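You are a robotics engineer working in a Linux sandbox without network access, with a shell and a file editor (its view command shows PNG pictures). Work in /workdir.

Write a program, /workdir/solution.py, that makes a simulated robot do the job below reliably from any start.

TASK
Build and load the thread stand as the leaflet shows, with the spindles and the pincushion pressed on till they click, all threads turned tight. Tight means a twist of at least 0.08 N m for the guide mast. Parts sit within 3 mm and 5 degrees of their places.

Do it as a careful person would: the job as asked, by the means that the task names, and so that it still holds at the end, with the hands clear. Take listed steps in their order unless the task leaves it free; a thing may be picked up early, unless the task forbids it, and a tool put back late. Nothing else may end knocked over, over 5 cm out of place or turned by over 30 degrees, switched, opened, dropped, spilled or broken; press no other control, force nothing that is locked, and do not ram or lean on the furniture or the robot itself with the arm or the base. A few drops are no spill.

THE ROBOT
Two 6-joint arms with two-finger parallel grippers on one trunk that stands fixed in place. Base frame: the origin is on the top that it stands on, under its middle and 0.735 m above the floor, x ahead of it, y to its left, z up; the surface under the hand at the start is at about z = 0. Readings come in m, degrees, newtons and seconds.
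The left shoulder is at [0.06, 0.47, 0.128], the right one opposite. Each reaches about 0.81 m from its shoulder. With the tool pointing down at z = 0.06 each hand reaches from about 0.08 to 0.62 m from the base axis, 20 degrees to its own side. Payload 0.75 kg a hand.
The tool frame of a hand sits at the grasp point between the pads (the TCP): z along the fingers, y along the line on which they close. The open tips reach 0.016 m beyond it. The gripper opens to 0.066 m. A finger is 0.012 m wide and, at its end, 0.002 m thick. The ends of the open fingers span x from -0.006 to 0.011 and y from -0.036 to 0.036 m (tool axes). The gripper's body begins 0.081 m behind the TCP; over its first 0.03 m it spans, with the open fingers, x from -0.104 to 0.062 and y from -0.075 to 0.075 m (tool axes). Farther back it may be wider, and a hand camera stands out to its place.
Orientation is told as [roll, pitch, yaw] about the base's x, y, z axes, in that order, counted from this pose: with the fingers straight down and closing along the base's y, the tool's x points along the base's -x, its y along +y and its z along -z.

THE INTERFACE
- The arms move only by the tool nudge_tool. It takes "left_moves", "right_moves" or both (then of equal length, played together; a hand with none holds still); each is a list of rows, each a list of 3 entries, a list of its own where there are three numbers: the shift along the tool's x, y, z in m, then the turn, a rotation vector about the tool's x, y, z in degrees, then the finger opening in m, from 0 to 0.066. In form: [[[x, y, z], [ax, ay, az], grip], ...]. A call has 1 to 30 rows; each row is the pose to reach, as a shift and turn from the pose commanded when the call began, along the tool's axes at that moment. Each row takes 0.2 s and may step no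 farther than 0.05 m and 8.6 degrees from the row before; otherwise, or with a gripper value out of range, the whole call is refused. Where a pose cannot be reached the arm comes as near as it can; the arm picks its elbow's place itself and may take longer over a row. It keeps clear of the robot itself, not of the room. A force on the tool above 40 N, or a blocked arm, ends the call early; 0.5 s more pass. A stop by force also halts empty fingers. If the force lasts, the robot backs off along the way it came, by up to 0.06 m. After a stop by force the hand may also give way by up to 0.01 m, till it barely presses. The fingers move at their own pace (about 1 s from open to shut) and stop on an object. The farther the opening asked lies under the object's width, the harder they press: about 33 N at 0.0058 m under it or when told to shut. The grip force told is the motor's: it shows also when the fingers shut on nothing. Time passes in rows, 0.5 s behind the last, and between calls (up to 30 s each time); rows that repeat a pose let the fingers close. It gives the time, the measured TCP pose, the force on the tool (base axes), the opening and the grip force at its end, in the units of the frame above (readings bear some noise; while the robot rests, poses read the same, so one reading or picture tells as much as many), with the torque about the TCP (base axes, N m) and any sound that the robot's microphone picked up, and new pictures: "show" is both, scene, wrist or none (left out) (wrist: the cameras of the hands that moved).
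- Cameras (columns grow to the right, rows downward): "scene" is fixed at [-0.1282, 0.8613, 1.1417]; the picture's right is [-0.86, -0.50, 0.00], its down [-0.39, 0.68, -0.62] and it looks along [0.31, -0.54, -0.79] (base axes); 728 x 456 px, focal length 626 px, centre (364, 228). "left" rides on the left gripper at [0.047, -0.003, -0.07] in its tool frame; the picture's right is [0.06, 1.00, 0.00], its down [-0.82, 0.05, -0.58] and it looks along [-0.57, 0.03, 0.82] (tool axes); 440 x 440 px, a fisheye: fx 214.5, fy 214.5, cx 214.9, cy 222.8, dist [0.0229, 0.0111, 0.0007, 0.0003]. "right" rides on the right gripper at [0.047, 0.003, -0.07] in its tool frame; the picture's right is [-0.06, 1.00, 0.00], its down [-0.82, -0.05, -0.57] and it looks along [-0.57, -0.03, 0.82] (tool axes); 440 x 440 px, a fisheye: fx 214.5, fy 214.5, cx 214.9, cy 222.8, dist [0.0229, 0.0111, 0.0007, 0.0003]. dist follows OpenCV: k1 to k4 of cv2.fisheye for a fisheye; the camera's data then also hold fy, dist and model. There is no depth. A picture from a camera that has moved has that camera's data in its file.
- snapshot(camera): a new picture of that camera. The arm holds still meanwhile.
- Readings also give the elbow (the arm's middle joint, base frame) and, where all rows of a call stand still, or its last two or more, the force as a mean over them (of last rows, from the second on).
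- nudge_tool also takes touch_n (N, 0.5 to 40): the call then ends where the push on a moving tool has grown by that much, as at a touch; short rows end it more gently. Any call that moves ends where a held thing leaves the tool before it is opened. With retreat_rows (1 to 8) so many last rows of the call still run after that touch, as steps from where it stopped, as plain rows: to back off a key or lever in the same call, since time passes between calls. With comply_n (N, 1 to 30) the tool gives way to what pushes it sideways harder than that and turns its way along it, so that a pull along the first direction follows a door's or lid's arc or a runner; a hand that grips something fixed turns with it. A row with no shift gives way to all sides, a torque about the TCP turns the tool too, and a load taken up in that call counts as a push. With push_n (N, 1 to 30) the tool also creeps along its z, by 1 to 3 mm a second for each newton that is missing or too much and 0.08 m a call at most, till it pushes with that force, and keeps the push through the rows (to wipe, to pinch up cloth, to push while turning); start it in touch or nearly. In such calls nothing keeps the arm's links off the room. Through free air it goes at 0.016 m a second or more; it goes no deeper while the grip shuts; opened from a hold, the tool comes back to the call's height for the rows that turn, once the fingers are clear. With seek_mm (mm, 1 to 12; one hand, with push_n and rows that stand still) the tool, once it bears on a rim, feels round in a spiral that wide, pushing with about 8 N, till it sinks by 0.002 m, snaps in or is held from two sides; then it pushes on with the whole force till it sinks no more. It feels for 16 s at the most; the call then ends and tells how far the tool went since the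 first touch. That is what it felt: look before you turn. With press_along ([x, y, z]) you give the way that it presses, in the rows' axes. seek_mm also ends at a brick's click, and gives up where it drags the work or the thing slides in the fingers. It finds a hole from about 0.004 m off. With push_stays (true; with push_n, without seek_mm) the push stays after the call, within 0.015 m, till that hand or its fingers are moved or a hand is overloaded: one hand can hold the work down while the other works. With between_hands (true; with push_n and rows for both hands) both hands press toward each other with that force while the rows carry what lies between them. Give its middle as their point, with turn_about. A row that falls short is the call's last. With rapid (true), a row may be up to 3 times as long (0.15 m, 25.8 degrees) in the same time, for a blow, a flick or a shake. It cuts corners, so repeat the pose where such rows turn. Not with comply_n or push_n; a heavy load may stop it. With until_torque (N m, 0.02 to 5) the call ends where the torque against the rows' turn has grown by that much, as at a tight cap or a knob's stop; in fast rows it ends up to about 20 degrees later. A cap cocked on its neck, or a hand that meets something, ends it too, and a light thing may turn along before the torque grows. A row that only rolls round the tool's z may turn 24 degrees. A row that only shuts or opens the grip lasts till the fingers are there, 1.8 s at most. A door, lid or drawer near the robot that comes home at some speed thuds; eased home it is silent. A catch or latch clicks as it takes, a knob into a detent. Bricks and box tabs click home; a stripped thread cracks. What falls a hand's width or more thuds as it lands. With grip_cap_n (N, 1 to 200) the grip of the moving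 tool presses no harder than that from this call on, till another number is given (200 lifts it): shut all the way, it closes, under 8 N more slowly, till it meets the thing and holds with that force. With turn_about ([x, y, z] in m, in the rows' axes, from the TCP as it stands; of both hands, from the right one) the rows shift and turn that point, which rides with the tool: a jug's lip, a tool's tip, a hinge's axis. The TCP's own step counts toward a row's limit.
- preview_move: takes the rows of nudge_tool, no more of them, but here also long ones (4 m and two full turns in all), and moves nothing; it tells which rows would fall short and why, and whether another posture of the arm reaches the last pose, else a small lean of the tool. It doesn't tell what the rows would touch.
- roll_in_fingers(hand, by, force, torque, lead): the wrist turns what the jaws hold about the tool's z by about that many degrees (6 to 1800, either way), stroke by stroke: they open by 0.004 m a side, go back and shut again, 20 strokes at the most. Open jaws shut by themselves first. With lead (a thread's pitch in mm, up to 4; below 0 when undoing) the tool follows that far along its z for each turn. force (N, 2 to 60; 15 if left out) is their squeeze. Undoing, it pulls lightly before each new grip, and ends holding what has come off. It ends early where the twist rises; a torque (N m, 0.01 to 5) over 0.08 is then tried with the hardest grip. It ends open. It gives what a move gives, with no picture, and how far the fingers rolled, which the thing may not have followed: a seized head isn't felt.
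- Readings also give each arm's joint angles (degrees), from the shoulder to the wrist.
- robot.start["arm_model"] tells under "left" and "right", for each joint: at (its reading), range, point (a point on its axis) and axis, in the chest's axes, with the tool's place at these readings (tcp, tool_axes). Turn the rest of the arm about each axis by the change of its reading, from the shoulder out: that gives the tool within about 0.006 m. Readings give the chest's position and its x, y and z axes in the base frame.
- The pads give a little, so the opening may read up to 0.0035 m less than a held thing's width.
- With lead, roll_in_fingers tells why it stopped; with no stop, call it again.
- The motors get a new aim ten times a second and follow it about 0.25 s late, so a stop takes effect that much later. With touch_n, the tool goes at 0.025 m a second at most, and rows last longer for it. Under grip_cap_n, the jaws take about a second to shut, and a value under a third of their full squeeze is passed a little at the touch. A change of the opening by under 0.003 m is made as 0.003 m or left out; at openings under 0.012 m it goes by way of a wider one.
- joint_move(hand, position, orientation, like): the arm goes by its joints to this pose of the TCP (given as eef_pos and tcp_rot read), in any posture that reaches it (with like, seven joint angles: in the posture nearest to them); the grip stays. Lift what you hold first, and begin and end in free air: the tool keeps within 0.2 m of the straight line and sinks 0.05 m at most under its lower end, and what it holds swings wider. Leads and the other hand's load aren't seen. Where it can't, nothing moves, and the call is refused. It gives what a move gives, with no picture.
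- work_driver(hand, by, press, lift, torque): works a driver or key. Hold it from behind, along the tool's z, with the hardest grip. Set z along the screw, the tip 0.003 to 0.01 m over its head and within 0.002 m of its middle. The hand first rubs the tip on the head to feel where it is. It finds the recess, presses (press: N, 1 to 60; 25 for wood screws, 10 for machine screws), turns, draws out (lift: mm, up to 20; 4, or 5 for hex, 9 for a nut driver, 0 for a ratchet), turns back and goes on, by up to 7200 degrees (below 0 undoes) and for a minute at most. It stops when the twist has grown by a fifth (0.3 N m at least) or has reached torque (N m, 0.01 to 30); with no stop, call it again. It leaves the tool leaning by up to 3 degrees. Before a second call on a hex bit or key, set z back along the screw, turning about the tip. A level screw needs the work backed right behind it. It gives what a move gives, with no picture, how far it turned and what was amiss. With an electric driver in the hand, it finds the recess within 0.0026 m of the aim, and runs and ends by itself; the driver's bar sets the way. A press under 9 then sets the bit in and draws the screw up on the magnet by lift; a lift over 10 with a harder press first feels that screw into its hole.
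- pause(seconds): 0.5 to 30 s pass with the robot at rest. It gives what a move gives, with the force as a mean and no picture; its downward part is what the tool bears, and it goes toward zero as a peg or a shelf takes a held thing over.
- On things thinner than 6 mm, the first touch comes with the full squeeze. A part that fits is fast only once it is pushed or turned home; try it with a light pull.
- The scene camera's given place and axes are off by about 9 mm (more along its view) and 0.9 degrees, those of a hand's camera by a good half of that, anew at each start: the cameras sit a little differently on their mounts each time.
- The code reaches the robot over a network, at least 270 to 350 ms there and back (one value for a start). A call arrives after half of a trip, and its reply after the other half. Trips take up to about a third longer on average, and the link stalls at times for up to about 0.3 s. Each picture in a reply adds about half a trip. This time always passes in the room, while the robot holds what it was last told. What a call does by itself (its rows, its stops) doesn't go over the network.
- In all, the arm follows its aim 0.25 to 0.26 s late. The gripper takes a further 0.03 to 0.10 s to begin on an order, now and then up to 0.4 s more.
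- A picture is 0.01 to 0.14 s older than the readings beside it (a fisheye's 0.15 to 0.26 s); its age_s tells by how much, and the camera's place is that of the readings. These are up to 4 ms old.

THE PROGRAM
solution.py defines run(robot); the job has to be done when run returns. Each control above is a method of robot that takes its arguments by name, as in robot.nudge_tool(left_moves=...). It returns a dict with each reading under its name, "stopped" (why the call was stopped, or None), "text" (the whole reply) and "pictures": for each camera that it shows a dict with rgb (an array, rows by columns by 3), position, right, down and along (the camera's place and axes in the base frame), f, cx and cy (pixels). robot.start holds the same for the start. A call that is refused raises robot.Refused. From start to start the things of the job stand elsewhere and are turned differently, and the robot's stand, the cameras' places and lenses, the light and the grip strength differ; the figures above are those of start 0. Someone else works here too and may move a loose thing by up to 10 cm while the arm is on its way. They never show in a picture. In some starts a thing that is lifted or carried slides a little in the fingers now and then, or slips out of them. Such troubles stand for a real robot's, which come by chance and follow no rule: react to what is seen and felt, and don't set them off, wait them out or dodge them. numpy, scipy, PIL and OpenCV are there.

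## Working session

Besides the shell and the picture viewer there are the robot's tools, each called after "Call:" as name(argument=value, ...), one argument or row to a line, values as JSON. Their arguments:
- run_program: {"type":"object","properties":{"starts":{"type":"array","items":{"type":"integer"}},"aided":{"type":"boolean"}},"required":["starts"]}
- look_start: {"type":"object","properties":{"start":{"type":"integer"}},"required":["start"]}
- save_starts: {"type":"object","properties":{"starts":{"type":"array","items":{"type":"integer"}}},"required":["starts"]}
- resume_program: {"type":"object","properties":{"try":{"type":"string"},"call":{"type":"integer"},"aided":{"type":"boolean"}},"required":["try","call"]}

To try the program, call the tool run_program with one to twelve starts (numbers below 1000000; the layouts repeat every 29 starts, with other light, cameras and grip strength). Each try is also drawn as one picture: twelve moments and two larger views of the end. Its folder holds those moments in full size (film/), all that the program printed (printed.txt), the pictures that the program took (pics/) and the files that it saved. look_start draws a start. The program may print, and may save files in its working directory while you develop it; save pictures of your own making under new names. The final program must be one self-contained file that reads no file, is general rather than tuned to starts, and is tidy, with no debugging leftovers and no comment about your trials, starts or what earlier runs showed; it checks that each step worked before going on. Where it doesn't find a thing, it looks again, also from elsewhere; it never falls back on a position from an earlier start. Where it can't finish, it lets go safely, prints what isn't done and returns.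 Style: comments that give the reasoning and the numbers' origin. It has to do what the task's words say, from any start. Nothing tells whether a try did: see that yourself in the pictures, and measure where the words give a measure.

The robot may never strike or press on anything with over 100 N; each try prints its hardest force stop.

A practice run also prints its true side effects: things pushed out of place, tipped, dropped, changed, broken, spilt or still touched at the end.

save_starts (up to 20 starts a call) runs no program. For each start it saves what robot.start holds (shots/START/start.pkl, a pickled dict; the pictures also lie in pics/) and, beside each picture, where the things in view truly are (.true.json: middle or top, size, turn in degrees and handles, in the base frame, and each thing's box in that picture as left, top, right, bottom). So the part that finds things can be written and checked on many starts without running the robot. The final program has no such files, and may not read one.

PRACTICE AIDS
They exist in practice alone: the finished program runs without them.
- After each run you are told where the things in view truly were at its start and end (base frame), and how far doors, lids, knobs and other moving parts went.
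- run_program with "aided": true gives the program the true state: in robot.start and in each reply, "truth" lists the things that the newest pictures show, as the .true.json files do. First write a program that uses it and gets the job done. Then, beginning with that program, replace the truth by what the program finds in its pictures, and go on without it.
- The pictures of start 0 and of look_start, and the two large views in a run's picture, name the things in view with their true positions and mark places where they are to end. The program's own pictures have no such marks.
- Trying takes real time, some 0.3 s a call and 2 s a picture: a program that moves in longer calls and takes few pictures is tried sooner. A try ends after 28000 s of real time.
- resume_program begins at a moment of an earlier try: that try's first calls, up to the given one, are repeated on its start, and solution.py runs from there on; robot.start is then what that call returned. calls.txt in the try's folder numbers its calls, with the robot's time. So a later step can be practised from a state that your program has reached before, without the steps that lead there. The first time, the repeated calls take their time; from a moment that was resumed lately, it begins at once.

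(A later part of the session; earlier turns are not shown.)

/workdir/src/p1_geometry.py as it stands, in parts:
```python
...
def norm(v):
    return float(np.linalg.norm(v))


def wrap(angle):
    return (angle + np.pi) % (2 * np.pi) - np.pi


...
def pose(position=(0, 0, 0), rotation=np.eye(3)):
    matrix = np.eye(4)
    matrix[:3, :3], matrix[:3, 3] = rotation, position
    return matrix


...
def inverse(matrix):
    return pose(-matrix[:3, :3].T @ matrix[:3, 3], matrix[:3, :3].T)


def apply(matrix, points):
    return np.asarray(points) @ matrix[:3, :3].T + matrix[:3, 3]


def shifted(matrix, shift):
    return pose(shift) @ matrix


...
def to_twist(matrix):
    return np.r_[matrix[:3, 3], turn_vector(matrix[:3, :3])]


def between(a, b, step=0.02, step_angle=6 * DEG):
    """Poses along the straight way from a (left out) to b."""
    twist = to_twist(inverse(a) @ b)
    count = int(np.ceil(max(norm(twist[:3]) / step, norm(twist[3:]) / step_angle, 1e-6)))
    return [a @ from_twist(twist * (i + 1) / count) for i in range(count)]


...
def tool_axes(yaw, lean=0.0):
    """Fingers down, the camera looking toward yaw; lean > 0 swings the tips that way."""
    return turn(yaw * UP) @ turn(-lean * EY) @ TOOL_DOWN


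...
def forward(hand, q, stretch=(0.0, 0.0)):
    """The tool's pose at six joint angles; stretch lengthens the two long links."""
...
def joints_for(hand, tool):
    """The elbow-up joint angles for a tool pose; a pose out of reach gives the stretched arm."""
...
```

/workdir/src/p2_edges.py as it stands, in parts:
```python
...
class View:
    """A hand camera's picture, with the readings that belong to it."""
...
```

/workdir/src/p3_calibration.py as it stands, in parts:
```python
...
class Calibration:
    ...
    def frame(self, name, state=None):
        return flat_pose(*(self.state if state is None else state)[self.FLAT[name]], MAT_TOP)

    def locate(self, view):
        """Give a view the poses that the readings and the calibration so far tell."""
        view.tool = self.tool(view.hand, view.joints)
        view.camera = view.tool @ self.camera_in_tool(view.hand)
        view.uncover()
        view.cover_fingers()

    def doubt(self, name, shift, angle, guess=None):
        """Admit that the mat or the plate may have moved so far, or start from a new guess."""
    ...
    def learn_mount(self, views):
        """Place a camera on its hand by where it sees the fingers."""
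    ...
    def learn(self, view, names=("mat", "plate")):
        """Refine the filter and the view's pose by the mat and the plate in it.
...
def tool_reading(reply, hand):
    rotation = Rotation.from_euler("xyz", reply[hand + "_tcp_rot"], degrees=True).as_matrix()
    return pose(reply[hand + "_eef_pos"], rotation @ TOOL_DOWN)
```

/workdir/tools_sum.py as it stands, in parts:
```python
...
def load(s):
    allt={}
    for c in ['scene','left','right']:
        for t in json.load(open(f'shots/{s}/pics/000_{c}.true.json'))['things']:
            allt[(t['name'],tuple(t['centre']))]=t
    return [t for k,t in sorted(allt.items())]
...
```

View /workdir/v/m.png

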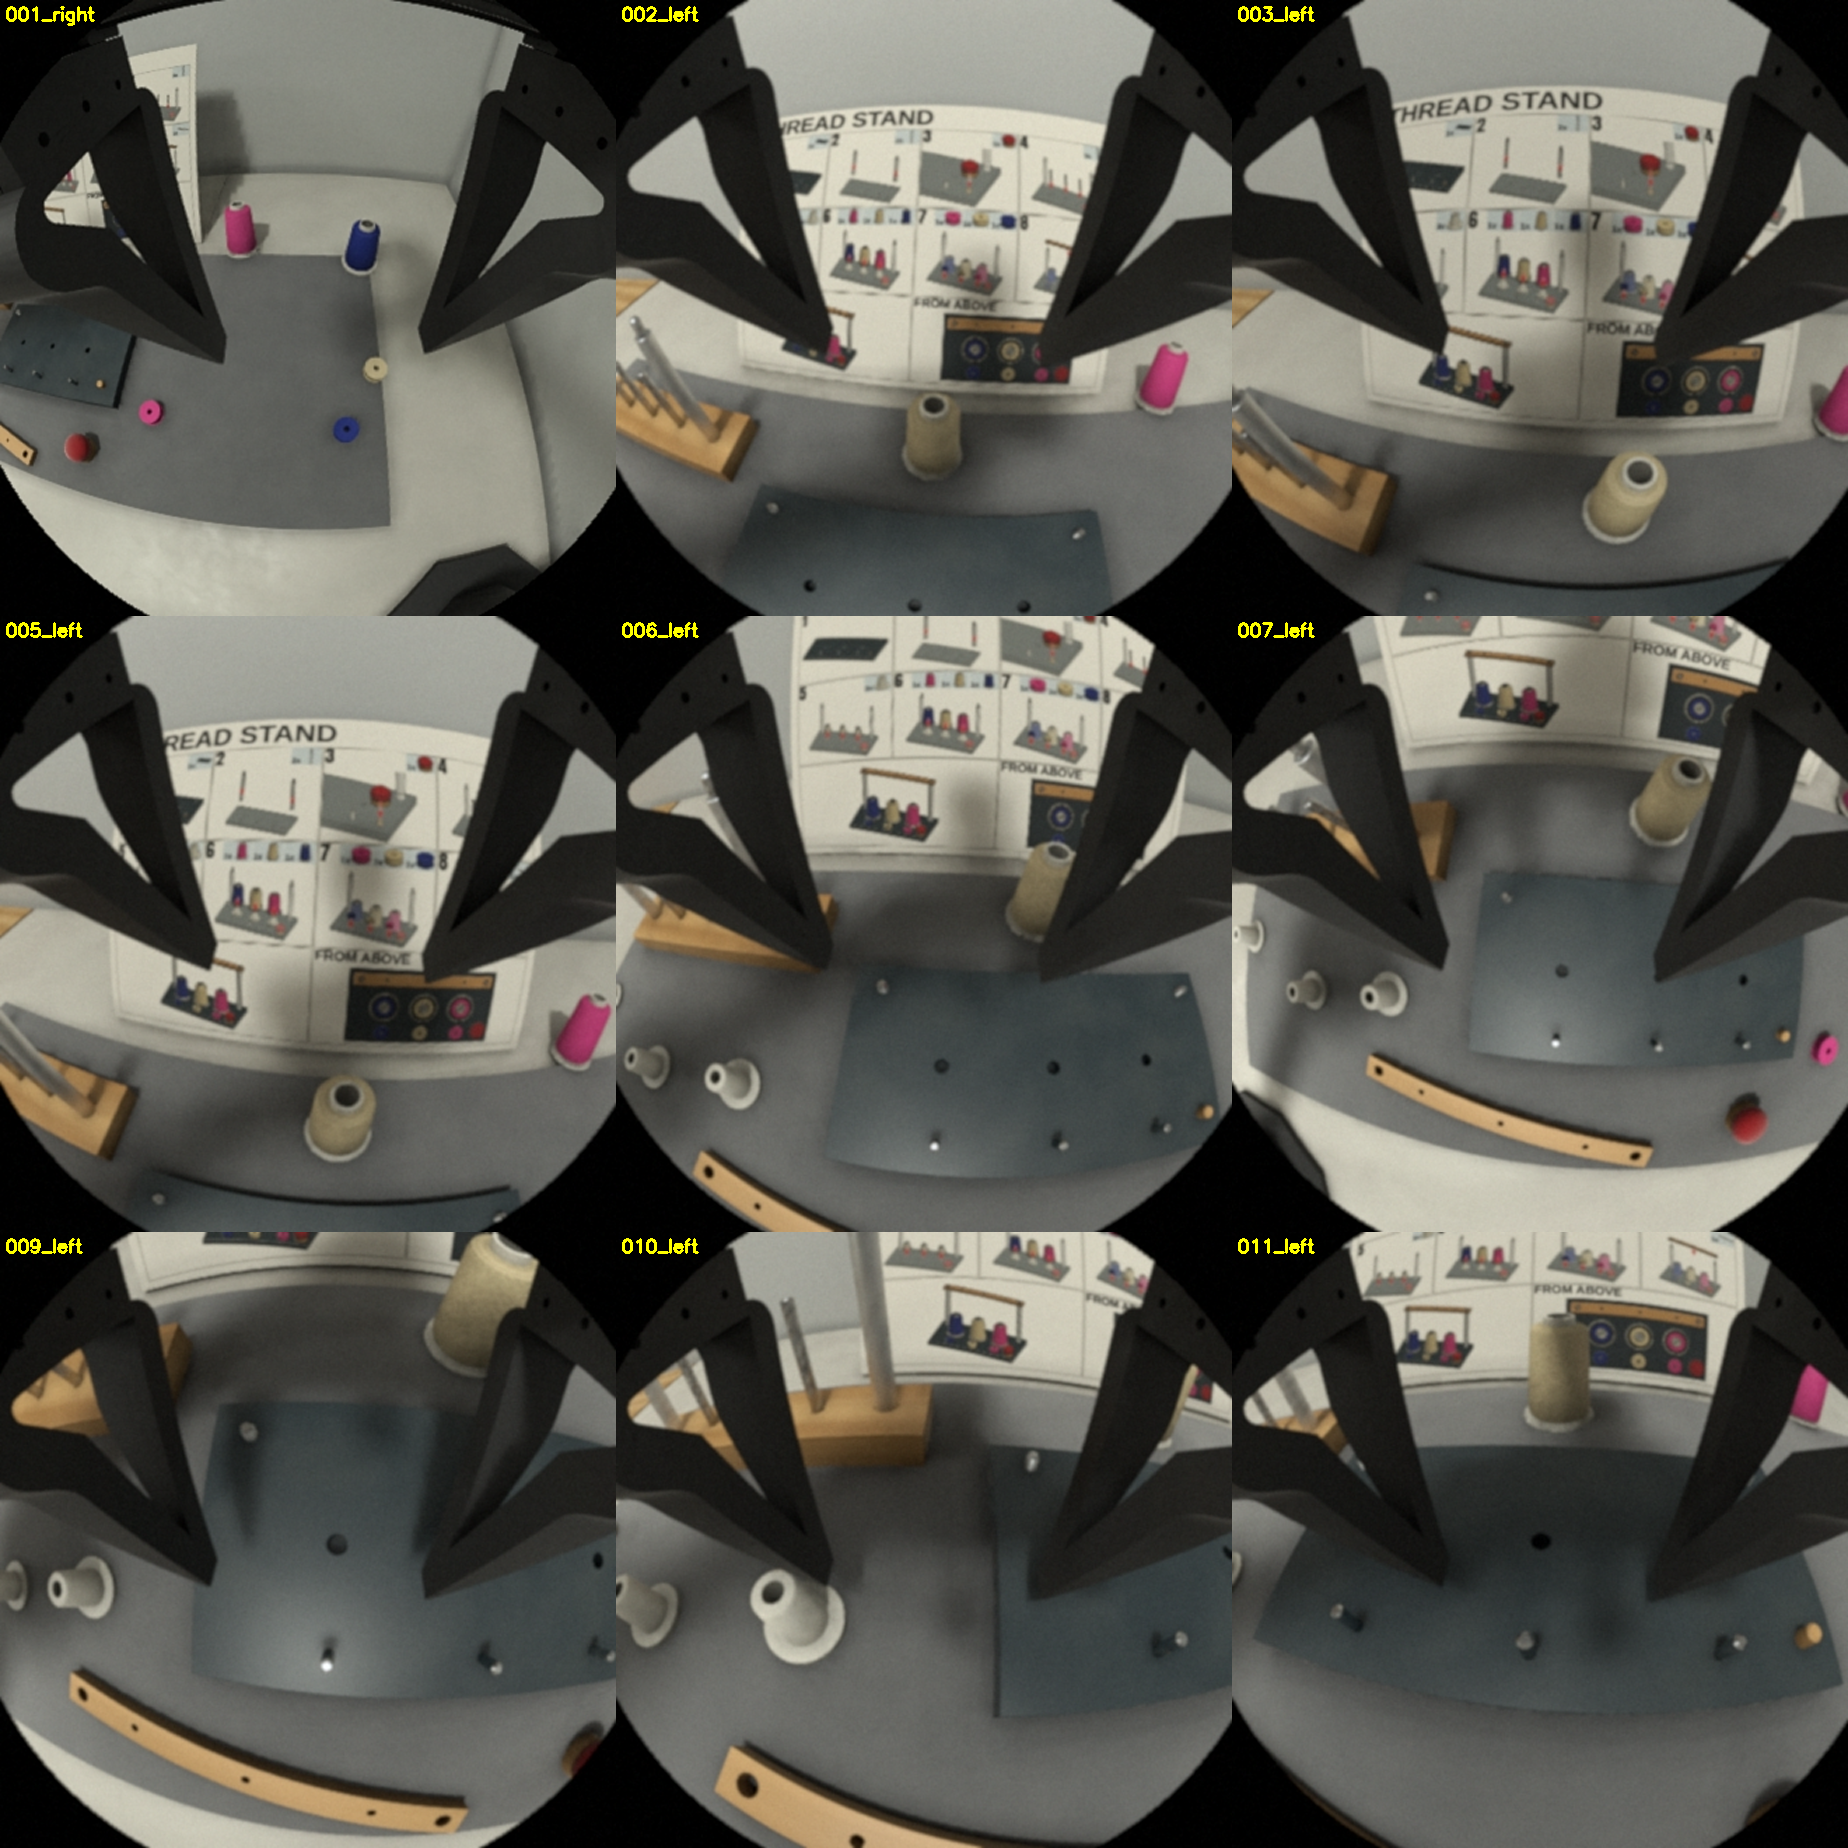

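```bash
cd /workdir && python3 - <<'E'
import pickle,numpy as np
st=pickle.load(open('shots/3/start.pkl','rb'))
print([k for k in st])
for j in st['arm_model']['left']['joints'] if 'joints' in st['arm_model']['left'] else st['arm_model']['left']: print(j)
print({k:v for k,v in st['pictures']['left'].items() if k!='rgb'})
print(st['text'][:1500])
E
head -20 runs/006_start3/calls.txt | cut -c1-250; tail -42 runs/006_start3/printed.txt | cut -c1-170; ls runs/006_start3
```

```text
['stopped', 'text', 't', 'left_eef_pos', 'left_tcp_rot', 'left_ft_force', 'left_wrist_torque', 'left_width', 'left_finger_force', 'left_joint angles', 'left_elbow', 'right_eef_pos', 'right_tcp_rot', 'right_ft_force', 'right_wrist_torque', 'right_width', 'right_finger_force', 'right_joint angles', 'right_elbow', 'chest position', 'chest axes', 'pictures', 'arm_model']
at
range
point
axis
slides
tcp
tool_axes
{'position': array([0.2922, 0.0931, 0.2899]), 'right': array([-0.0562,  0.9983,  0.0126]), 'down': array([0.823 , 0.0392, 0.5667]), 'along': array([ 0.5652,  0.0422, -0.8238]), 'f': 214.5, 'cx': 214.9, 'cy': 222.8, 'fy': 214.5, 'dist': array([0.0229, 0.0111, 0.0007, 0.0003]), 'model': 'fisheye', 'age_s': 0.172}
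t: 0.0
left_eef_pos: [0.3392, 0.0963, 0.2201]
left_tcp_rot: [0.8, 0.6, -0.2]
left_ft_force: [-0.4, -0.1, 0.4]
left_wrist_torque: [-0.04, 0.0, 0.01]
left_width: 0.0659
left_finger_force: 0.1
left_joint angles: [53.3, 23.2, 0.0, 59.3, 0.0, 98.5, 53.0]
left_elbow: [0.163, 0.3318, 0.38]
right_eef_pos: [0.3283, -0.1287, 0.2206]
right_tcp_rot: [-0.7, 0.6, 0.3]
right_ft_force: [0.1, -0.7, -0.2]
right_wrist_torque: [0.04, -0.01, -0.01]
right_width: 0.0659
right_finger_force: 0.0
right_joint angles: [51.8, 15.6, 0.0, 70.7, 0.1, 94.7, 51.4]
right_elbow: [0.145, -0.362, 0.4009]
chest position: [0.0, 0.0, 0.1277]
chest axes: [[1.0, 0.0004, 0.0], [-0.0004, 1.0, 0.0], [0.0, 0.0, 1.0]]
1 1.9 s nudge_tool
2 4.8 s pause
3 7.7 s pause
4 10.6 s pause
5 11.9 s nudge_tool
6 13.1 s nudge_tool
7 14.4 s nudge_tool
8 15.6 s nudge_tool
9 16.9 s nudge_tool
10 18.1 s nudge_tool
11 19.5 s nudge_tool
12 20.7 s nudge_tool
13 22.0 s nudge_tool
14 23.3 s nudge_tool
15 24.6 s nudge_tool
16 25.9 s nudge_tool
17 27.1 s nudge_tool
18 28.4 s nudge_tool
19 29.6 s nudge_tool
20 30.9 s nudge_tool
step 1 4 0.6s 38.5 cmd [339.  99. 120.] err [-0.9  1.  -0.4] [-0.04  0.43 -0.6   0.14  1.15 -0.37] [1.9, -5.0, 2.0] 
step 2 1 0.8s 39.8 cmd [339.  99. 121.] err [-0.9  1.2 -1.5] [-0.06  0.44 -0.41  0.13  0.94 -0.39] [2.0, -3.9, 1.6] 
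step 2 1 0.6s 41.1 cmd [339.  99. 122.] err [-1.1  1.6 -2.3] [-0.08  0.49 -0.32  0.15  0.95 -0.41] [0.4, -0.2, -1.2] 
step 2 1 0.7s 42.3 cmd [339.  99. 123.] err [-1.1  1.6 -3.1] [-0.08  0.52 -0.21  0.15  0.81 -0.41] [0.2, 1.0, -0.9] 
step 2 2 0.6s 43.6 cmd [339.  99. 125.] err [-1.6  2.1 -3.8] [-0.05  0.56 -0.13  0.11  0.92 -0.37] [-2.5, 2.9, -3.1] 
step 2 -1 0.8s 44.9 cmd [339.  99. 124.] err [-1.5  2.  -2.6] [-0.05  0.54 -0.34  0.11  1.14 -0.38] [0.1, 0.5, -1.3] 
step 2 -1 0.6s 46.2 cmd [339.  99. 123.] err [-1.5  1.9 -1.5] [-0.04  0.51 -0.51  0.11  1.34 -0.37] [1.3, -0.3, -0.5] 
step 2 -1 0.7s 47.5 cmd [339.  99. 122.] err [-1.1  1.5 -0.6] [-0.07  0.43 -0.56  0.15  1.25 -0.4 ] [1.7, -1.7, 1.7] 
step 2 -1 0.7s 48.8 cmd [339.  99. 121.] err [-1.1  1.4  0.4] [-0.06  0.41 -0.72  0.15  1.43 -0.4 ] [1.3, -1.0, 1.2] 
step 2 -2 0.8s 50.1 cmd [339.  99. 119.] err [-0.3  0.4  2.2] [-0.08  0.34 -0.96  0.18  1.38 -0.41] [2.0, -2.1, 2.3] 
step 2 -4 0.6s 51.4 cmd [339.  99. 115.] err [-0.8  0.8  3. ] [-0.02  0.13 -0.79  0.1   1.36 -0.34] [2.4, -2.5, 2.3] 
step 2 4 0.7s 52.7 cmd [339.  99. 119.] err [-1.2  1.5 -1. ] [-0.02  0.4  -0.43  0.07  1.09 -0.34] [-2.2, 4.7, -2.4] 
joint 0 3 0.6s 53.9 cmd [319.2   84.91 119.  ] err [-1.7   1.79 -0.8 ] [-0.01  0.23 -0.2   0.14  0.95 -0.24] [2.6, -2.0, 0.3] 
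joint 0 -3 0.9s 55.2 cmd [339.  99. 119.] err [-1.7  1.4 -0.8] [ 0.01  0.29 -0.3   0.14  0.99 -0.33] [-1.7, 2.3, -1.3] 
joint 0 -3 0.7s 56.5 cmd [358.03 114.11 119.  ] err [-2.83 -0.11 -0.7 ] [ 0.28  0.38 -0.46 -0.01  1.08 -0.22] [1.6, -0.2, 0.0] 
joint 0 3 0.7s 57.8 cmd [339.  99. 119.] err [-1.2  1.5 -0.9] [-0.09  0.38 -0.42  0.22  1.08 -0.23] [3.4, -3.9, 1.7] 
joint 1 3 0.6s 59.1 cmd [338.33  99.88  94.72] err [-1.03  1.62  3.68] [-0.04 -0.27 -0.26  0.05  0.96 -0.1 ] [-2.1, 1.8, 3.1] 
joint 1 -3 1.0s 60.4 cmd [339.  99. 119.] err [ -1.    2.4 -10.5] [-0.12  1.49 -0.29  0.09  1.   -0.26] [2.7, -3.7, -2.0] 
joint 1 -3 0.8s 61.9 cmd [338.9   99.13 143.31] err [-1.    2.27 -9.71] [-0.09  1.42 -0.36  0.04  1.22 -0.2 ] [3.5, -5.6, -1.3] 
joint 1 3 0.7s 63.2 cmd [339.  99. 119.] err [-1.   1.8  5.3] [-0.08 -0.48 -0.27  0.1   0.96 -0.2 ] [-2.4, 2.1, 0.7] 
joint 2 3 0.6s 64.4 cmd [330.49 110.31 104.01] err [0.01 0.59 4.79] [-0.09 -0.19 -0.63  0.09  1.02 -0.15] [0.2, -0.7, 2.5] 
joint 2 -3 0.9s 65.8 cmd [339.  99. 119.] err [-1.4  3.   0.8] [-0.1  -0.13  0.06  0.04  0.85 -0.11] [-4.5, 6.7, -1.5] 
joint 2 -3 0.7s 67.1 cmd [347.02  88.33 134.71] err [-1.02  2.67  1.59] [-0.08 -0.1  -0.17 -0.03  0.99 -0.1 ] [-5.2, 7.0, -2.4] 
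joint 2 3 0.6s 68.4 cmd [339.  99. 119.] err [ 1.6 -0.5  5.7] [-0.09  0.1  -1.26 -0.06  1.25 -0.08] [-1.1, 1.9, 1.9] 
joint 3 3 0.6s 69.6 cmd [330.85  92.8  119.26] err [1.65 0.4  4.94] [-0.08  0.11 -1.14 -0.27  1.29 -0.07] [0.0, 1.0, 1.4] 
joint 3 -3 0.9s 70.9 cmd [339.  99. 119.] err [-1.1  1.2  1.8] [-0.06  0.13 -0.55  0.18  1.18 -0.1 ] [2.8, -3.3, 3.2] 
joint 3 -3 0.7s 72.2 cmd [347.21 105.11 119.26] err [-1.31  1.09  1.64] [-0.03  0.15 -0.57  0.2   1.21 -0.15] [0.6, -0.7, 1.1] 
joint 3 3 0.7s 73.5 cmd [339.  99. 119.] err [-0.7  2.   1.9] [ 0.03  0.09 -0.51 -0.25  1.24 -0.03] [-3.6, 4.4, -0.2] 
joint 4 3 0.7s 74.9 cmd [332.71 107.37 119.27] err [-0.21  0.43 -0.27] [ 0.06  0.18 -0.22 -0.16  0.42  0.04] [2.4, -2.9, 0.4] 
joint 4 -3 0.9s 76.2 cmd [339.  99. 119.] err [-2.5  2.8 -0.3] [ 0.05  0.21 -0.27 -0.02  1.42  0.04] [-2.0, 3.2, -1.3] 
joint 4 -3 0.7s 77.5 cmd [345.29  90.63 119.27] err [-3.09  3.77 -0.57] [ 0.02  0.18 -0.22  0.02  1.68  0.  ] [-3.6, 3.8, -1.4] 
joint 4 3 0.7s 78.7 cmd [339.  99. 119.] err [-1.8  1.9 -0.3] [ 0.04  0.19 -0.24 -0.01  1.05 -0.36] [-3.7, 5.2, -1.6] 
joint 5 3 0.7s 80.0 cmd [339.  99. 119.] err [-1.9  1.9 -0.2] [ 0.05  0.23 -0.32 -0.01  1.17 -0.45] [0.7, -1.2, 0.5] 
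joint 5 -3 0.9s 81.4 cmd [339.  99. 119.] err [-1.9  1.8 -0.2] [ 0.05  0.19 -0.26  0.    1.07  0.25] [0.4, -0.6, 0.1] 
joint 5 -3 0.7s 82.6 cmd [339.  99. 119.] err [-1.7  1.6 -0.3] [ 0.04  0.19 -0.25  0.01  0.97  0.14] [-2.9, 3.0, -1.5] 
joint 5 3 0.6s 83.9 cmd [339.  99. 119.] err [-2.1  1.9  0.7] [ 0.03  0.15 -0.37  0.07  1.28 -0.28] [-2.2, 2.2, -0.7] 
away 0.7s 85.4 cmd [370.  80. 100.] err [-2.8  1.7  2.7] [ 0.11 -0.35  0.06  0.07  0.85 -0.01] [-6.7, 7.7, -1.2] 
degauss 2.5s 90.0 cmd [340. 100. 120.] err [-1.6  1.6 -2.6] [ 0.05  0.61 -0.44 -0.03  1.2  -0.05] [-3.2, 4.9, -2.1] 
away 0.8s 91.5 cmd [320. 130. 100.] err [-0.9  0.  -3.7] [ 0.06  1.2  -1.06  0.08  1.56 -0.28] [6.2, -7.6, -0.4] 
degauss 2.5s 96.2 cmd [340. 100. 120.] err [-1.2  0.7 -4.5] [ 0.05  0.92 -0.57  0.05  1.07 -0.27] [-1.4, 2.2, -2.8] 
away 0.8s 97.7 cmd [320.  80. 150.] err [-0.3  2.7 -5.5] [-0.19  0.83 -0.23  0.09  1.04 -0.61] [-0.4, 2.3, -3.6] 
degauss 2.6s 102.3 cmd [340. 100. 120.] err [-0.8  1.3 -4.9] [-0.05  0.99 -0.6   0.07  1.17 -0.27] [0.9, -0.8, -1.9] 
calls.txt
film
film.png
log.pkl
pics
printed.txt
solution.py
```

```bash
cd /workdir && python3 -c "
import pickle
st=pickle.load(open('shots/3/start.pkl','rb')); print(st['arm_model']['left']['range'], st['arm_model']['right']['range'])"
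cat > src/p4_motion.py <<'E'
# ----------------------------------------------------------------------------
# Moving the arms. All poses here are true poses; the calibration turns them
# into joint readings, and a model of the soft servos turns those into commands.
# ----------------------------------------------------------------------------
OPEN = 0.066
# A joint comes to rest DROOP off its command, and up to PLAY short of that in the
# way that it last moved (friction against a soft servo); measured joint by joint.
DROOP = DEG * np.array([0.0, 0.5, -0.55, 0.0, 1.15, -0.2])
PLAY = DEG * np.array([0.12, 0.85, 0.4, 0.2, 0.3, 0.22])
MAX_ROWS = 30


class Arm:
    def __init__(self, rig, hand):
        self.rig, self.hand = rig, hand
        self.slack = np.zeros(6)  # how much of the play each command has taken up
        self.grip = OPEN
        self.load = None

    @property
    def joints(self):
        return joints_for(self.hand, tool_reading(self.rig.reply, self.hand))

    @property
    def tool(self):
        return self.rig.calibration.tool(self.hand, self.joints)

    @property
    def width(self):
        return self.rig.reply[self.hand + "_width"]

    @property
    def force(self):
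        return np.array(self.rig.reply[self.hand + "_ft_force"])

    def command(self, joints, slack):
        return forward(self.hand, joints - DROOP + slack)

    def _rows(self, path):
        """Rows for as much of the path as one call can hold, and the slack after them."""
        joints, slack = self.joints, self.slack
        last = self.command(joints, slack)
        origin, rows, used = inverse(last), [], 0
        for tool in path:
            aim = self.rig.calibration.joints(self.hand, tool)
            # The play is taken up faster than the joint moves, but not at once: a joint
            # that has to move by less than its encoder's step is left alone.
            change = wrap(aim - joints)
            taken = np.clip(slack + 6 * np.sign(change) * np.maximum(abs(change) - 0.02 * DEG, 0), -PLAY, PLAY)
            steps = between(last, self.command(aim, taken), 0.045, 8 * DEG)
            twists = [to_twist(origin @ step) for step in steps]
            if rows and (len(rows) + len(steps) > MAX_ROWS or norm(twists[-1][3:]) > 160 * DEG):
                break
            rows += [[list(t[:3]), list(t[3:] / DEG), self.grip] for t in twists]
            joints, slack, last, used = aim, taken, steps[-1], used + 1
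        return rows, slack, used

    def nudge(self, rows, **options):
        return self.rig.call("nudge_tool", **{self.hand + "_moves": rows}, **options)

    def follow(self, path, **options):
        """Move along the poses; gives the reason if the robot stopped on the way."""
        while len(path):
            rows, self.slack, used = self._rows(path)
            stopped = self.nudge(rows, **options)["stopped"]
            if stopped:
                return stopped
            path = path[used:]
        return None

    def line(self, goal, step=0.02, **options):
        """Move straight to a pose, step m a row, and ease in over the last rows."""
        path = between(self.tool, goal, step, 6 * DEG)
        before = path[-2] if len(path) > 1 else self.tool
        return self.follow(path[:-1] + between(before, goal, step / 2.5, 2.5 * DEG), **options)

    def miss(self, goal, point=(0, 0, 0)):
        """From where a point of the tool is to where it would be at the goal."""
        return apply(goal, point) - apply(self.tool, point)

    def hold_still(self, rows=1, **options):
        return self.nudge([[[0, 0, 0], [0, 0, 0], self.grip]] * rows, **options)

    def set_grip(self, opening, **options):
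        self.grip = float(np.clip(opening, 0, OPEN))
        return self.hold_still(**options)


class Rig:
    """The robot, its calibration and its latest readings."""

    def __init__(self, robot):
        self.robot, self.reply = robot, dict(robot.start)
        self.calibration = Calibration(robot.start)
        self.arms = {hand: Arm(self, hand) for hand in SIDE}

    def call(self, name, **arguments):
        reply = getattr(self.robot, name)(**arguments)
        self.reply.update(reply)
        return reply

    def look(self, hand):
        picture = self.robot.snapshot(camera=hand)["pictures"][hand]
        view = View(hand, picture, self.arms[hand].width, self.calibration.mount[hand])
        self.calibration.locate(view)
        return view


E
cat >> dev.py <<'E'

# ---------------- harness
import copy,json
class Spy:
    """wraps the robot: counts and logs calls (without pixels), keeps the truth"""
    def __init__(s,robot,n=0,verbose=True):
        s.r=robot; s.start=robot.start; s.n=n; s.Refused=robot.Refused; s.truth={}; s.verbose=verbose
        s.f=open('log.pkl','wb'); s.t=open('trace.txt','w'); s.rec('start',{},robot.start)
    def rec(s,name,k,r):
        q=dict(r); q.pop('arm_model',None)
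        q['pictures']={c:dict(p,rgb=cv2.imencode('.png',p['rgb'])[1]) for c,p in (r.get('pictures') or {}).items()}
        pickle.dump((s.n,name,k,q),s.f); s.f.flush()
        txt=' '.join(l for l in r.get('text','').split('\n') if not l.startswith(('left_','right_','chest','t:')))
        kk={a:(len(b) if a.endswith('moves') else b) for a,b in k.items()}
        h='left' if 'left_moves' in k or k.get('hand')=='left' else 'right'
        rd='' if 't' not in r else 't%.1f %s %s F%s T%s w%.1f f%.0f'%(r['t'],np.array(r[h+'_eef_pos'])*1e3,r[h+'_tcp_rot'],r[h+'_ft_force'],r[h+'_wrist_torque'],r[h+'_width']*1e3,r[h+'_finger_force'])
        print(s.n,name,kk,rd,'STOP:'+r['stopped'] if r.get('stopped') else '',txt if name!='snapshot' else '',file=s.t,flush=True)
    def note(s,*a): print('  #',*a,file=s.t,flush=True)
    def __getattr__(s,name):
        f=getattr(s.r,name)
        def g(**k):
            r=f(**k); s.n+=1; s.rec(name,k,r); return r
        return g
def read_log(folder):
    f=open(folder+'/log.pkl','rb'); L=[]
    while True:
        try: n,name,k,r=pickle.load(f)
        except EOFError: return L
        for p in r['pictures'].values(): p['rgb']=cv2.imdecode(p['rgb'],1)
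        L.append((n,name,k,r))
def save(rig,name,**extra):
    r=rig.robot; rig.robot=None; rep=rig.reply; rig.reply={k:v for k,v in rep.items() if k not in('pictures','arm_model')}
    pickle.dump((r.n,rig,extra),open(f'cp_{name}.pkl','wb')); rig.robot=r; rig.reply=rep; r.note('checkpoint',name,r.n); print('checkpoint',name,r.n)
def load(robot,path):
    n,rig,extra=pickle.load(open('/workdir/runs/'+path,'rb')); rig.robot=Spy(robot,n); rig.reply.update(robot.start); return rig,extra
def start_no(): return int(os.getcwd().split('start')[-1])
def truth0(s):
    allt={}
    for c in ['scene','left','right']:
        for t in json.load(open(f'/workdir/shots/{s%29}/pics/000_{c}.true.json'))['things']: allt[(t['name'],tuple(t['centre']))]=t
    return [t for k,t in sorted(allt.items())]
E
cat > xp.py <<'E'
"""experiment helpers"""
from dev import *
def at(hand,x,y,z,yaw=None,lean=0):
    if yaw is None: yaw=np.degrees(np.arctan2(y-SHOULDER[hand][1],x-SHOULDER[hand][0]))
    return pose((x,y,z),tool_axes(yaw*DEG,lean*DEG))
def calibrate(rig):
    cal=rig.calibration; T=truth0(start_no()); b=[t for t in T if t['name']=='thread stand base'][0]
    cal.doubt('mat',.02,.02,(.38,.05 if max(t['centre'][1] for t in T if t['name']=='guide mast')>.39 else -.05,-np.pi/2)); cal.doubt('plate',.004,.02,(*b['centre'][:2],b['yaw']*DEG))
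    for h,s in SIDE.items():
        a=rig.arms[h]; a.line(at(h,.3,.2*s,.24,0),.04); a.line(at(h,.2,.2*s,.12,0,-40+80),.04); V=[]
        for w in(.066,.045,.025): a.set_grip(w); V.append(rig.look(h))
        rig.robot.note(cal.learn_mount(V)); a.grip=OPEN
        for P in[(.25,.3*s,.2,0),(.25,.15*s,.2,-30*s),(.33,.06*s,.12,-60*s),(.3,.06*s,.12,0,-15),(.33,.16*s,.2,-90*s,10),(.25,.35*s,.24,20*s)]:
            g=at(h,*P); a.line(g,.04); m=a.miss(g); v=rig.look(h); rig.robot.note(m/MM,cal.learn(v))
        a.line(at(h,.22,.36*s,.24,0),.04)
def show(rig,*hands):
    for h in hands: rig.look(h)
def tr(rig,name,near=None):
    T=[t for t in rig.robot.snapshot(camera='scene')['truth'] if t['name']==name]
    if near is not None: T=sorted(T,key=lambda t:norm(np.array(t['centre'][:2])-near[:2]))[:1]
    return [(t['centre'],t['yaw'],t['tilt']) for t in T]
E
cat > solution.py <<'E'
import sys; sys.path.insert(0,'/workdir')
from xp import *
def run(robot):
    rig=Rig(Spy(robot)); calibrate(rig); save(rig,'cal'); cal=rig.calibration; note=rig.robot.note
    a=rig.arms['right']; F=cal.frame('plate')
    # grip peg and pin, closing along the line between them
    p,q=apply(F,PEG),apply(F,PINS[2]); mid=(p+q)/2; d=p-q; yaw=np.degrees(np.arctan2(d[1],d[0]))+90
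    g=at('right',mid[0]-.0025,mid[1],mid[2]+.018,yaw); note(g)
    a.line(shifted(g,.12*UP),.04); a.line(shifted(g,.03*UP)); note(a.miss(shifted(g,.03*UP))/MM,cal.learn(rig.look('right')))
    a.line(g,.01); note(a.miss(g)/MM); rig.look('right')
    a.set_grip(0); rig.look('right'); save(rig,'grip')
    for i in range(6):
        t=a.tool; R=t[:3,:3].T@np.array([-.01,0,0]); a.nudge([[list(R*k/2),[0,0,0],0] for k in(1,2)]); note((a.tool[:3,3]-t[:3,3])/MM)
    note(tr(rig,'thread stand base'))
    for i in range(6):
        t=a.tool; R=t[:3,:3].T@np.array([0,-.01,0]); a.nudge([[list(R*k/2),[0,0,0],0] for k in(1,2)]); note((a.tool[:3,3]-t[:3,3])/MM)
    rig.look('right'); note(tr(rig,'thread stand base'))
    a.set_grip(OPEN); a.line(shifted(a.tool,.1*UP))
E
```

```text
[[-175.0, 175.0], [-104.0, 70.0], [0.0, 0.0], [2.0, 178.0], [-175.0, 175.0], [-105.0, 126.0], [-175.0, 175.0]] [[-175.0, 175.0], [-104.0, 70.0], [0.0, 0.0], [2.0, 178.0], [-175.0, 175.0], [-105.0, 126.0], [-175.0, 175.0]]
```

Call:
run_program(
  starts=[4],
  aided=true,
)

```text
start 4: the program ran to its end; ended at 103 s after 66 calls; force stops 0; side effects: none; picture: runs/007_start4/film.png
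truly, at the start (base frame, m): thread stand base middle [0.38, 0.05, 0.024], turned -90.0 degrees; cone holder middle [0.388, 0.336, 0.024], turned -87.0 degrees; quilting thread cone middle [0.446, -0.465, 0.033], turned 110.0 degrees; large metal bobbin middle [0.347, -0.378, 0.015], turned 7.0 degrees; cone holder middle [0.436, 0.492, 0.02], turned -64.0 degrees; quilting thread cone middle [0.494, -0.021, 0.042], turned -147.0 degrees; large metal bobbin middle [0.321, -0.111, 0.015], turned -1.0 degrees; cone holder middle [0.368, 0.234, 0.024], turned -155.0 degrees; quilting thread cone middle [0.432, -0.34, 0.042], turned 3.0 degrees; large metal bobbin middle [0.348, -0.218, 0.015], turned -172.0 degrees; thread guide bar middle [0.224, 0.317, 0.014], turned -137.0 degrees; steel spindle middle [0.47, 0.375, 0.058], turned 90.0 degrees; steel spindle middle [0.47, 0.33, 0.058], turned 90.0 degrees; steel spindle middle [0.47, 0.285, 0.058], turned 90.0 degrees; guide mast middle [0.47, 0.42, 0.088], turned 90.0 degrees; guide mast middle [0.47, 0.24, 0.088], turned 90.0 degrees
truly, at the end (base frame, m): thread stand base middle [0.38, 0.05, 0.024], turned -90.0 degrees; cone holder middle [0.388, 0.336, 0.024], turned -87.0 degrees; quilting thread cone middle [0.446, -0.465, 0.033], turned 110.0 degrees; large metal bobbin middle [0.347, -0.378, 0.015], turned 6.0 degrees; cone holder middle [0.436, 0.492, 0.02], turned -64.0 degrees; quilting thread cone middle [0.494, -0.021, 0.042], turned -147.0 degrees; large metal bobbin middle [0.321, -0.111, 0.015], turned -1.0 degrees; cone holder middle [0.368, 0.234, 0.024], turned -155.0 degrees; quilting thread cone middle [0.432, -0.34, 0.042], turned 3.0 degrees; large metal bobbin middle [0.348,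 -0.218, 0.015], turned -173.0 degrees; thread guide bar middle [0.224, 0.317, 0.014], turned -137.0 degrees; steel spindle middle [0.47, 0.375, 0.058], turned 90.0 degrees; steel spindle middle [0.47, 0.33, 0.058], turned 90.0 degrees; steel spindle middle [0.47, 0.285, 0.058], turned 90.0 degrees; guide mast middle [0.47, 0.42, 0.088], turned 90.0 degrees; guide mast middle [0.47, 0.24, 0.088], turned 90.0 degrees
checkpoint cal 42
checkpoint grip 49
```

```bash
cd /workdir && cut -c1-260 runs/007_start4/trace.txt | grep -v snapshot | sed -n '1,200p'
```

```text
0 start {} t0.0 [ 309.6 -168.8  285.5] [-0.6, 0.4, 0.2] F[0.2, 0.2, -0.6] T[0.01, -0.06, -0.02] w65.9 f0  
1 nudge_tool {'left_moves': 5} t1.7 [298.6 199.8 242.3] [-0.2, -0.1, -0.1] F[5.4, -6.3, 3.8] T[0.11, 0.17, 0.01] w65.9 f0  left joints allow a turn about the tool's z of: [220.0, -120.0]
2 nudge_tool {'left_moves': 9} t4.4 [197.8 204.6 118.8] [0.5, -39.2, -0.6] F[0.8, -1.3, 3.0] T[-0.11, 0.12, -0.04] w65.9 f0  left joints allow a turn about the tool's z of: [280.0, -60.0]
3 nudge_tool {'left_moves': 1} t5.4 [197.9 204.8 118.6] [0.6, -39.2, -0.7] F[0.5, -0.7, 2.0] T[-0.04, 0.13, -0.02] w65.9 f0  left joints allow a turn about the tool's z of: [280.0, -60.0]
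5 nudge_tool {'left_moves': 1} t7.2 [198.  206.2 117.5] [1.3, -39.3, -1.0] F[1.6, 1.6, 0.3] T[-0.14, 0.13, -0.14] w44.9 f0  left joints allow a turn about the tool's z of: [280.0, -60.0]
7 nudge_tool {'left_moves': 1} t9.0 [198.  206.2 117.5] [1.4, -39.4, -1.1] F[0.8, -1.1, 1.0] T[0.07, 0.01, 0.05] w25.1 f0  left joints allow a turn about the tool's z of: [280.0, -60.0]
  # True
9 nudge_tool {'left_moves': 9} t12.2 [251.6 297.2 198.8] [-0.7, -0.2, 0.1] F[-2.8, 2.4, -2.1] T[-0.03, -0.18, 0.01] w65.8 f0  left joints allow a turn about the tool's z of: [210.0, -130.0]
  # [-1.6  2.8  1.2] {'mat': (np.float64(67.0), np.int64(70)), 'plate': (np.float64(69.0), np.int64(69))}
11 nudge_tool {'left_moves': 8} t15.2 [251.  144.7 202.3] [1.0, -2.2, -32.5] F[-2.9, 6.3, -3.6] T[-0.23, -0.04, 0.0] w65.8 f0  left joints allow a turn about the tool's z of: [200.0, -140.0]
  # [-0.97 -0.28  0.21] {'mat': (np.float64(85.0), np.int64(94)), 'plate': (np.float64(134.0), np.int64(142))}
13 nudge_tool {'left_moves': 8} t18.2 [326.8  51.  118.7] [1.4, -1.3, -63.1] F[-5.6, 8.9, -2.2] T[-0.12, -0.16, -0.03] w65.8 f0  left joints allow a turn about the tool's z of: [170.0, -180.0]
  # [2.59 0.53 1.13] {'mat': (np.float64(54.0), np.int64(59)), 'plate': (np.float64(167.0), np.int64(169))}
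15 nudge_tool {'left_moves': 13} t22.3 [300.8  52.5 115.4] [-0.6, 12.3, -3.0] F[3.8, -6.6, -0.4] T[-0.1, -0.22, 0.02] w65.8 f0  left joints allow a turn about the tool's z of: [220.0, -120.0]
  # [-0.67  0.01  2.08] {'mat': (np.float64(52.0), np.int64(57)), 'plate': (np.float64(103.0), np.int64(103))}
17 nudge_tool {'left_moves': 18} t27.4 [333.4 153.8 204.7] [3.2, -11.0, -93.2] F[6.0, -6.1, 1.0] T[0.21, 0.07, -0.03] w65.8 f0  left joints allow a turn about the tool's z of: [120.0, -220.0]
  # [-0.13 -0.49 -4.3 ] {'mat': (np.float64(84.0), np.int64(88)), 'plate': (np.float64(158.0), np.int64(169))}
19 nudge_tool {'left_moves': 21} t33.0 [256.9 348.6 245.6] [-0.7, -3.0, 16.9] F[3.7, -3.1, 1.6] T[-0.04, -0.23, -0.01] w65.8 f0  left joints allow a turn about the tool's z of: [220.0, -120.0]
  # [-0.19 -1.53 -4.01] {'mat': (np.float64(65.0), np.int64(71)), 'plate': (np.float64(138.0), np.int64(138))}
21 nudge_tool {'left_moves': 5} t35.3 [226.6 357.2 241.5] [-0.1, -2.1, -2.5] F[3.9, -1.2, 2.0] T[-0.07, -0.22, 0.01] w65.8 f0  left joints allow a turn about the tool's z of: [200.0, -140.0]
22 nudge_tool {'right_moves': 3} t36.8 [ 299.5 -200.8  240.6] [0.1, -0.2, 0.2] F[5.2, 6.5, 2.9] T[-0.16, 0.05, 0.0] w65.9 f0  right joints allow a turn about the tool's z of: [120.0, -220.0]
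23 nudge_tool {'right_moves': 9} t39.4 [ 198.4 -204.   118.1] [-0.9, -39.0, 1.0] F[1.1, 1.0, 3.0] T[0.11, 0.17, 0.08] w65.9 f0  right joints allow a turn about the tool's z of: [60.0, -280.0]
24 nudge_tool {'right_moves': 1} t40.5 [ 198.6 -204.3  118. ] [-1.0, -39.0, 1.1] F[1.1, 0.1, 2.2] T[0.12, 0.14, 0.06] w65.9 f0  right joints allow a turn about the tool's z of: [60.0, -280.0]
26 nudge_tool {'right_moves': 1} t42.4 [ 198.1 -204.7  117.9] [-1.0, -39.1, 0.9] F[0.8, 1.9, 2.4] T[0.18, 0.17, 0.09] w44.9 f0  right joints allow a turn about the tool's z of: [60.0, -280.0]
28 nudge_tool {'right_moves': 1} t44.2 [ 198.4 -204.7  117.3] [-1.0, -39.1, 0.8] F[0.2, -1.2, 1.9] T[0.12, 0.16, 0.11] w25.1 f0  right joints allow a turn about the tool's z of: [60.0, -280.0]
  # True
30 nudge_tool {'right_moves': 9} t47.5 [ 249.9 -297.4  200.9] [0.3, -0.5, -0.1] F[-3.7, -2.0, -3.3] T[0.09, -0.18, 0.0] w65.9 f0  right joints allow a turn about the tool's z of: [130.0, -210.0]
  # [ 0.1 -2.6 -0.9] {'mat': (np.float64(65.0), np.int64(66)), 'plate': (np.float64(61.0), np.int64(61))}
32 nudge_tool {'right_moves': 8} t50.5 [ 246.8 -148.5  199.4] [2.7, 1.0, 30.6] F[-3.5, -5.4, -2.7] T[0.12, -0.11, -0.01] w65.9 f0  right joints allow a turn about the tool's z of: [140.0, -200.0]
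  # [ 0.08 -0.18  2.12] {'mat': (np.float64(89.0), np.int64(96)), 'plate': (np.float64(112.0), np.int64(112))}
34 nudge_tool {'right_moves': 8} t53.5 [330.4 -60.2 120.1] [2.1, -1.2, 61.2] F[-6.0, -8.1, -1.5] T[0.15, -0.12, 0.0] w65.9 f0  right joints allow a turn about the tool's z of: [180.0, -160.0]
  # [0.94 0.54 0.17] {'mat': (np.float64(54.0), np.int64(65)), 'plate': (np.float64(146.0), np.int64(157))}
36 nudge_tool {'right_moves': 13} t57.6 [302.  -58.2 119.5] [2.9, 16.9, 1.5] F[5.9, 8.3, 1.6] T[-0.21, 0.08, 0.08] w65.9 f0  right joints allow a turn about the tool's z of: [120.0, -220.0]
  # [ 0.66 -0.62  2.16] {'mat': (np.float64(54.0), np.int64(57)), 'plate': (np.float64(102.0), np.int64(114))}
38 nudge_tool {'right_moves': 18} t62.6 [ 333.8 -160.2  207. ] [-0.1, -13.5, 90.8] F[5.8, 5.9, 1.4] T[-0.18, 0.1, -0.02] w65.9 f0  right joints allow a turn about the tool's z of: [220.0, -120.0]
  # [-1.92  1.01 -5.63] {'mat': (np.float64(95.0), np.int64(105)), 'plate': (np.float64(170.0), np.int64(170))}
40 nudge_tool {'right_moves': 21} t68.2 [ 249.4 -347.6  242.6] [2.8, 1.1, -18.2] F[4.3, 2.7, 1.9] T[0.15, -0.14, 0.01] w65.9 f0  right joints allow a turn about the tool's z of: [120.0, -220.0]
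  # [-0.55  1.8  -3.41] {'mat': (np.float64(58.0), np.int64(62)), 'plate': (np.float64(84.0), np.int64(84))}
42 nudge_tool {'right_moves': 5} t70.7 [ 225.6 -357.1  230.1] [1.9, 3.1, -1.8] F[-0.9, -0.4, -1.6] T[-0.04, 0.21, 0.02] w65.9 f0 STOP:stopped in row 5 (right hand): the arm was blocked (upper arm on something outside); the commanded pose is now the measured on
  # checkpoint cal 42
  # [[-0.99 -0.1   0.    0.33]
 [-0.1   0.99  0.   -0.04]
 [ 0.    0.   -1.    0.04]
 [ 0.    0.    0.    1.  ]]
43 nudge_tool {'right_moves': 11} t73.8 [338.7 -39.5 154.1] [1.9, 1.9, 6.6] F[-6.4, -9.5, -2.3] T[0.17, -0.03, 0.0] w65.9 f0  right joints allow a turn about the tool's z of: [120.0, -220.0] the right upper arm leant on something, up to 6 N hardest press of ba
44 nudge_tool {'right_moves': 7} t76.1 [329.5 -41.5  72. ] [2.5, 1.3, 6.7] F[1.0, -0.7, 3.6] T[-0.2, 0.07, 0.01] w65.9 f0  right joints allow a turn about the tool's z of: [120.0, -220.0] hardest press of base, trunk or arm so far: 52 N stops so far: 1
  # [ 0.89  0.96 -0.92] {'mat': (np.float64(17.0), np.int64(19)), 'plate': (np.float64(94.0), np.int64(111))}
46 nudge_tool {'right_moves': 5} t78.4 [330.2 -40.8  40.9] [2.5, 1.4, 6.2] F[0.7, 0.4, 2.8] T[-0.21, 0.06, 0.04] w65.9 f0  right joints allow a turn about the tool's z of: [120.0, -220.0] hardest press of base, trunk or arm so far: 52 N stops so far: 1
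  # [0.78 0.11 0.19]
48 nudge_tool {'right_moves': 1} t80.9 [329.8 -41.6  39.6] [2.4, 1.6, 5.8] F[-2.5, -3.9, 2.8] T[0.05, -0.18, -0.08] w47.0 f32  right joints allow a turn about the tool's z of: [120.0, -220.0] hardest press of base, trunk or arm so far: 52 N stops so far: 1
  # checkpoint grip 49
50 nudge_tool {'right_moves': 2} t82.7 [328.2 -41.7  39.2] [2.6, 1.4, 5.8] F[8.2, 9.3, 6.6] T[-0.39, 0.22, 0.01] w46.2 f30  right joints allow a turn about the tool's z of: [120.0, -220.0] hardest press of base, trunk or arm so far: 52 N stops so far: 1
  # [-1.61 -0.09 -0.41]
51 nudge_tool {'right_moves': 2} t84.9 [318.1 -45.1  38.7] [2.1, 1.5, 5.8] F[-2.0, -2.3, -0.3] T[0.22, -0.04, -0.03] w0.0 f25 STOP:stopped in row 2 (right hand): the held thing left the tool; the commanded pose is now the measured one right joints allow a turn
  # [-9.94 -3.49 -0.43]
52 nudge_tool {'right_moves': 2} t86.2 [316.2 -45.6  38.6] [2.0, 1.3, 5.2] F[7.9, 7.6, 2.4] T[-0.15, 0.14, 0.0] w0.0 f25  right joints allow a turn about the tool's z of: [120.0, -220.0] hardest press of base, trunk or arm so far: 52 N stops so far: 1
  # [-1.87 -0.49 -0.07]
53 nudge_tool {'right_moves': 2} t87.4 [302.1 -45.4  36.6] [1.6, 1.5, 5.6] F[3.7, 6.5, -1.1] T[-0.12, -0.03, 0.04] w0.0 f25  right joints allow a turn about the tool's z of: [120.0, -220.0] hardest press of base, trunk or arm so far: 52 N stops so far: 1
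  # [-13.98   0.08  -1.96]
54 nudge_tool {'right_moves': 2} t88.6 [289.8 -45.4  31.6] [1.1, 1.9, 5.9] F[5.1, 9.9, -1.8] T[-0.19, 0.05, 0.07] w0.0 f25  right joints allow a turn about the tool's z of: [120.0, -230.0] hardest press of base, trunk or arm so far: 52 N stops so far: 1
  # [-12.21  -0.11  -4.98]
55 nudge_tool {'right_moves': 2} t89.9 [279.9 -45.1  32.9] [1.1, 1.9, 5.9] F[5.0, 9.4, -1.7] T[-0.21, 0.07, 0.06] w0.0 f25  right joints allow a turn about the tool's z of: [120.0, -230.0] hardest press of base, trunk or arm so far: 52 N stops so far: 1
  # [-9.83  0.22  1.31]
  # [([0.38, 0.05, 0.024], -90.0, 0)]
57 nudge_tool {'right_moves': 2} t91.8 [277.4 -54.6  33.6] [1.1, 1.9, 5.8] F[3.4, 8.6, -1.6] T[-0.2, 0.05, 0.03] w0.0 f24  right joints allow a turn about the tool's z of: [120.0, -230.0] hardest press of base, trunk or arm so far: 52 N stops so far: 1
  # [-2.37 -9.54  0.71]
58 nudge_tool {'right_moves': 2} t93.0 [277.4 -65.1  33.4] [1.1, 1.9, 5.8] F[5.2, 8.7, -1.7] T[-0.23, 0.03, 0.04] w0.0 f25  right joints allow a turn about the tool's z of: [120.0, -220.0] hardest press of base, trunk or arm so far: 52 N stops so far: 1
  # [  0.12 -10.53  -0.19]
59 nudge_tool {'right_moves': 2} t94.3 [277.6 -74.   33. ] [1.2, 1.9, 5.8] F[3.7, 8.1, -1.8] T[-0.19, 0.06, 0.06] w0.0 f25  right joints allow a turn about the tool's z of: [120.0, -220.0] hardest press of base, trunk or arm so far: 52 N stops so far: 1
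  # [ 0.28 -8.92 -0.4 ]
60 nudge_tool {'right_moves': 2} t95.5 [277.9 -83.9  32.5] [1.2, 1.9, 5.9] F[3.9, 8.8, -1.7] T[-0.2, 0.07, 0.04] w0.0 f25  right joints allow a turn about the tool's z of: [120.0, -220.0] hardest press of base, trunk or arm so far: 52 N stops so far: 1
  # [ 0.4  -9.93 -0.49]
61 nudge_tool {'right_moves': 2} t96.8 [277.5 -94.7  31.7] [1.2, 1.9, 5.8] F[4.5, 8.2, -2.0] T[-0.2, 0.04, 0.01] w0.0 f24  right joints allow a turn about the tool's z of: [120.0, -220.0] hardest press of base, trunk or arm so far: 52 N stops so far: 1
  # [ -0.29 -10.83  -0.79]
62 nudge_tool {'right_moves': 2} t98.0 [ 277.5 -104.7   31.8] [1.3, 1.8, 5.9] F[5.1, 7.5, -1.5] T[-0.21, 0.09, 0.02] w0.0 f25  right joints allow a turn about the tool's z of: [120.0, -220.0] hardest press of base, trunk or arm so far: 52 N stops so far: 1
  # [  0.1  -10.03   0.11]
  # [([0.38, 0.05, 0.024], -90.0, 0)]
65 nudge_tool {'right_moves': 1} t101.0 [ 277.9 -105.2   32.2] [1.7, 2.0, 6.0] F[2.6, 4.1, -2.4] T[0.05, -0.04, 0.01] w65.9 f0  right joints allow a turn about the tool's z of: [120.0, -220.0] hardest press of base, trunk or arm so far: 52 N stops so far: 1
66 nudge_tool {'right_moves': 7} t103.3 [ 277.4 -104.2  143.7] [3.0, 1.0, 6.6] F[1.0, 0.6, -4.4] T[0.22, -0.08, -0.03] w65.9 f0  right joints allow a turn about the tool's z of: [120.0, -220.0] hardest press of base, trunk or arm so far: 52 N stops so far: 1
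```

```bash
cd /workdir && python3 - <<'E'
import re
s=open('dev.py').read()
s=s.replace("""if not l.startswith(('left_','right_','chest','t:')))""","""if not l.startswith(('left_','right_','chest','t:','left joints allow','right joints allow','stops so far','hardest press')))""")
open('dev.py','w').write(s)
s=open('xp.py').read()
s=s.replace("a.line(at(h,.22,.36*s,.24,0),.04)","a.line(at(h,.3,.3*s,.22,0),.04)").replace("(.25,.3*s,.2,0)","(.29,.3*s,.2,0)").replace("(.25,.35*s,.24,20*s)","(.32,.3*s,.22,20*s)")
open('xp.py','w').write(s)
E
cat > solution.py <<'E'
import sys; sys.path.insert(0,'/workdir')
from xp import *
def run(robot):
    rig,_=load(robot,'007_start4/cp_cal.pkl'); cal=rig.calibration; note=rig.robot.note
    a=rig.arms['right']; F=cal.frame('plate')
    p=apply(F,(.145,0,.019)); g=at('right',*p,0); a.grip=0
    a.line(shifted(g,.12*UP),.04); a.line(shifted(g,.03*UP)); a.line(g,.01); note(a.miss(g)/MM); rig.look('right')
    for i in range(10):
        t=a.tool; R=t[:3,:3].T@np.array([0,.005,0]); a.nudge([[list(R*k/2),[0,0,0],0] for k in(1,2,2,2)]); note((a.tool[:3,3]-t[:3,3])/MM,rig.reply.get('right_mean force'))
        if norm(a.force)>30: break
    rig.look('right'); note(tr(rig,'thread stand base'))
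    a.line(shifted(a.tool,-.01*EY)); a.line(shifted(a.tool,.1*UP))
E
```

```text
(no output)
```

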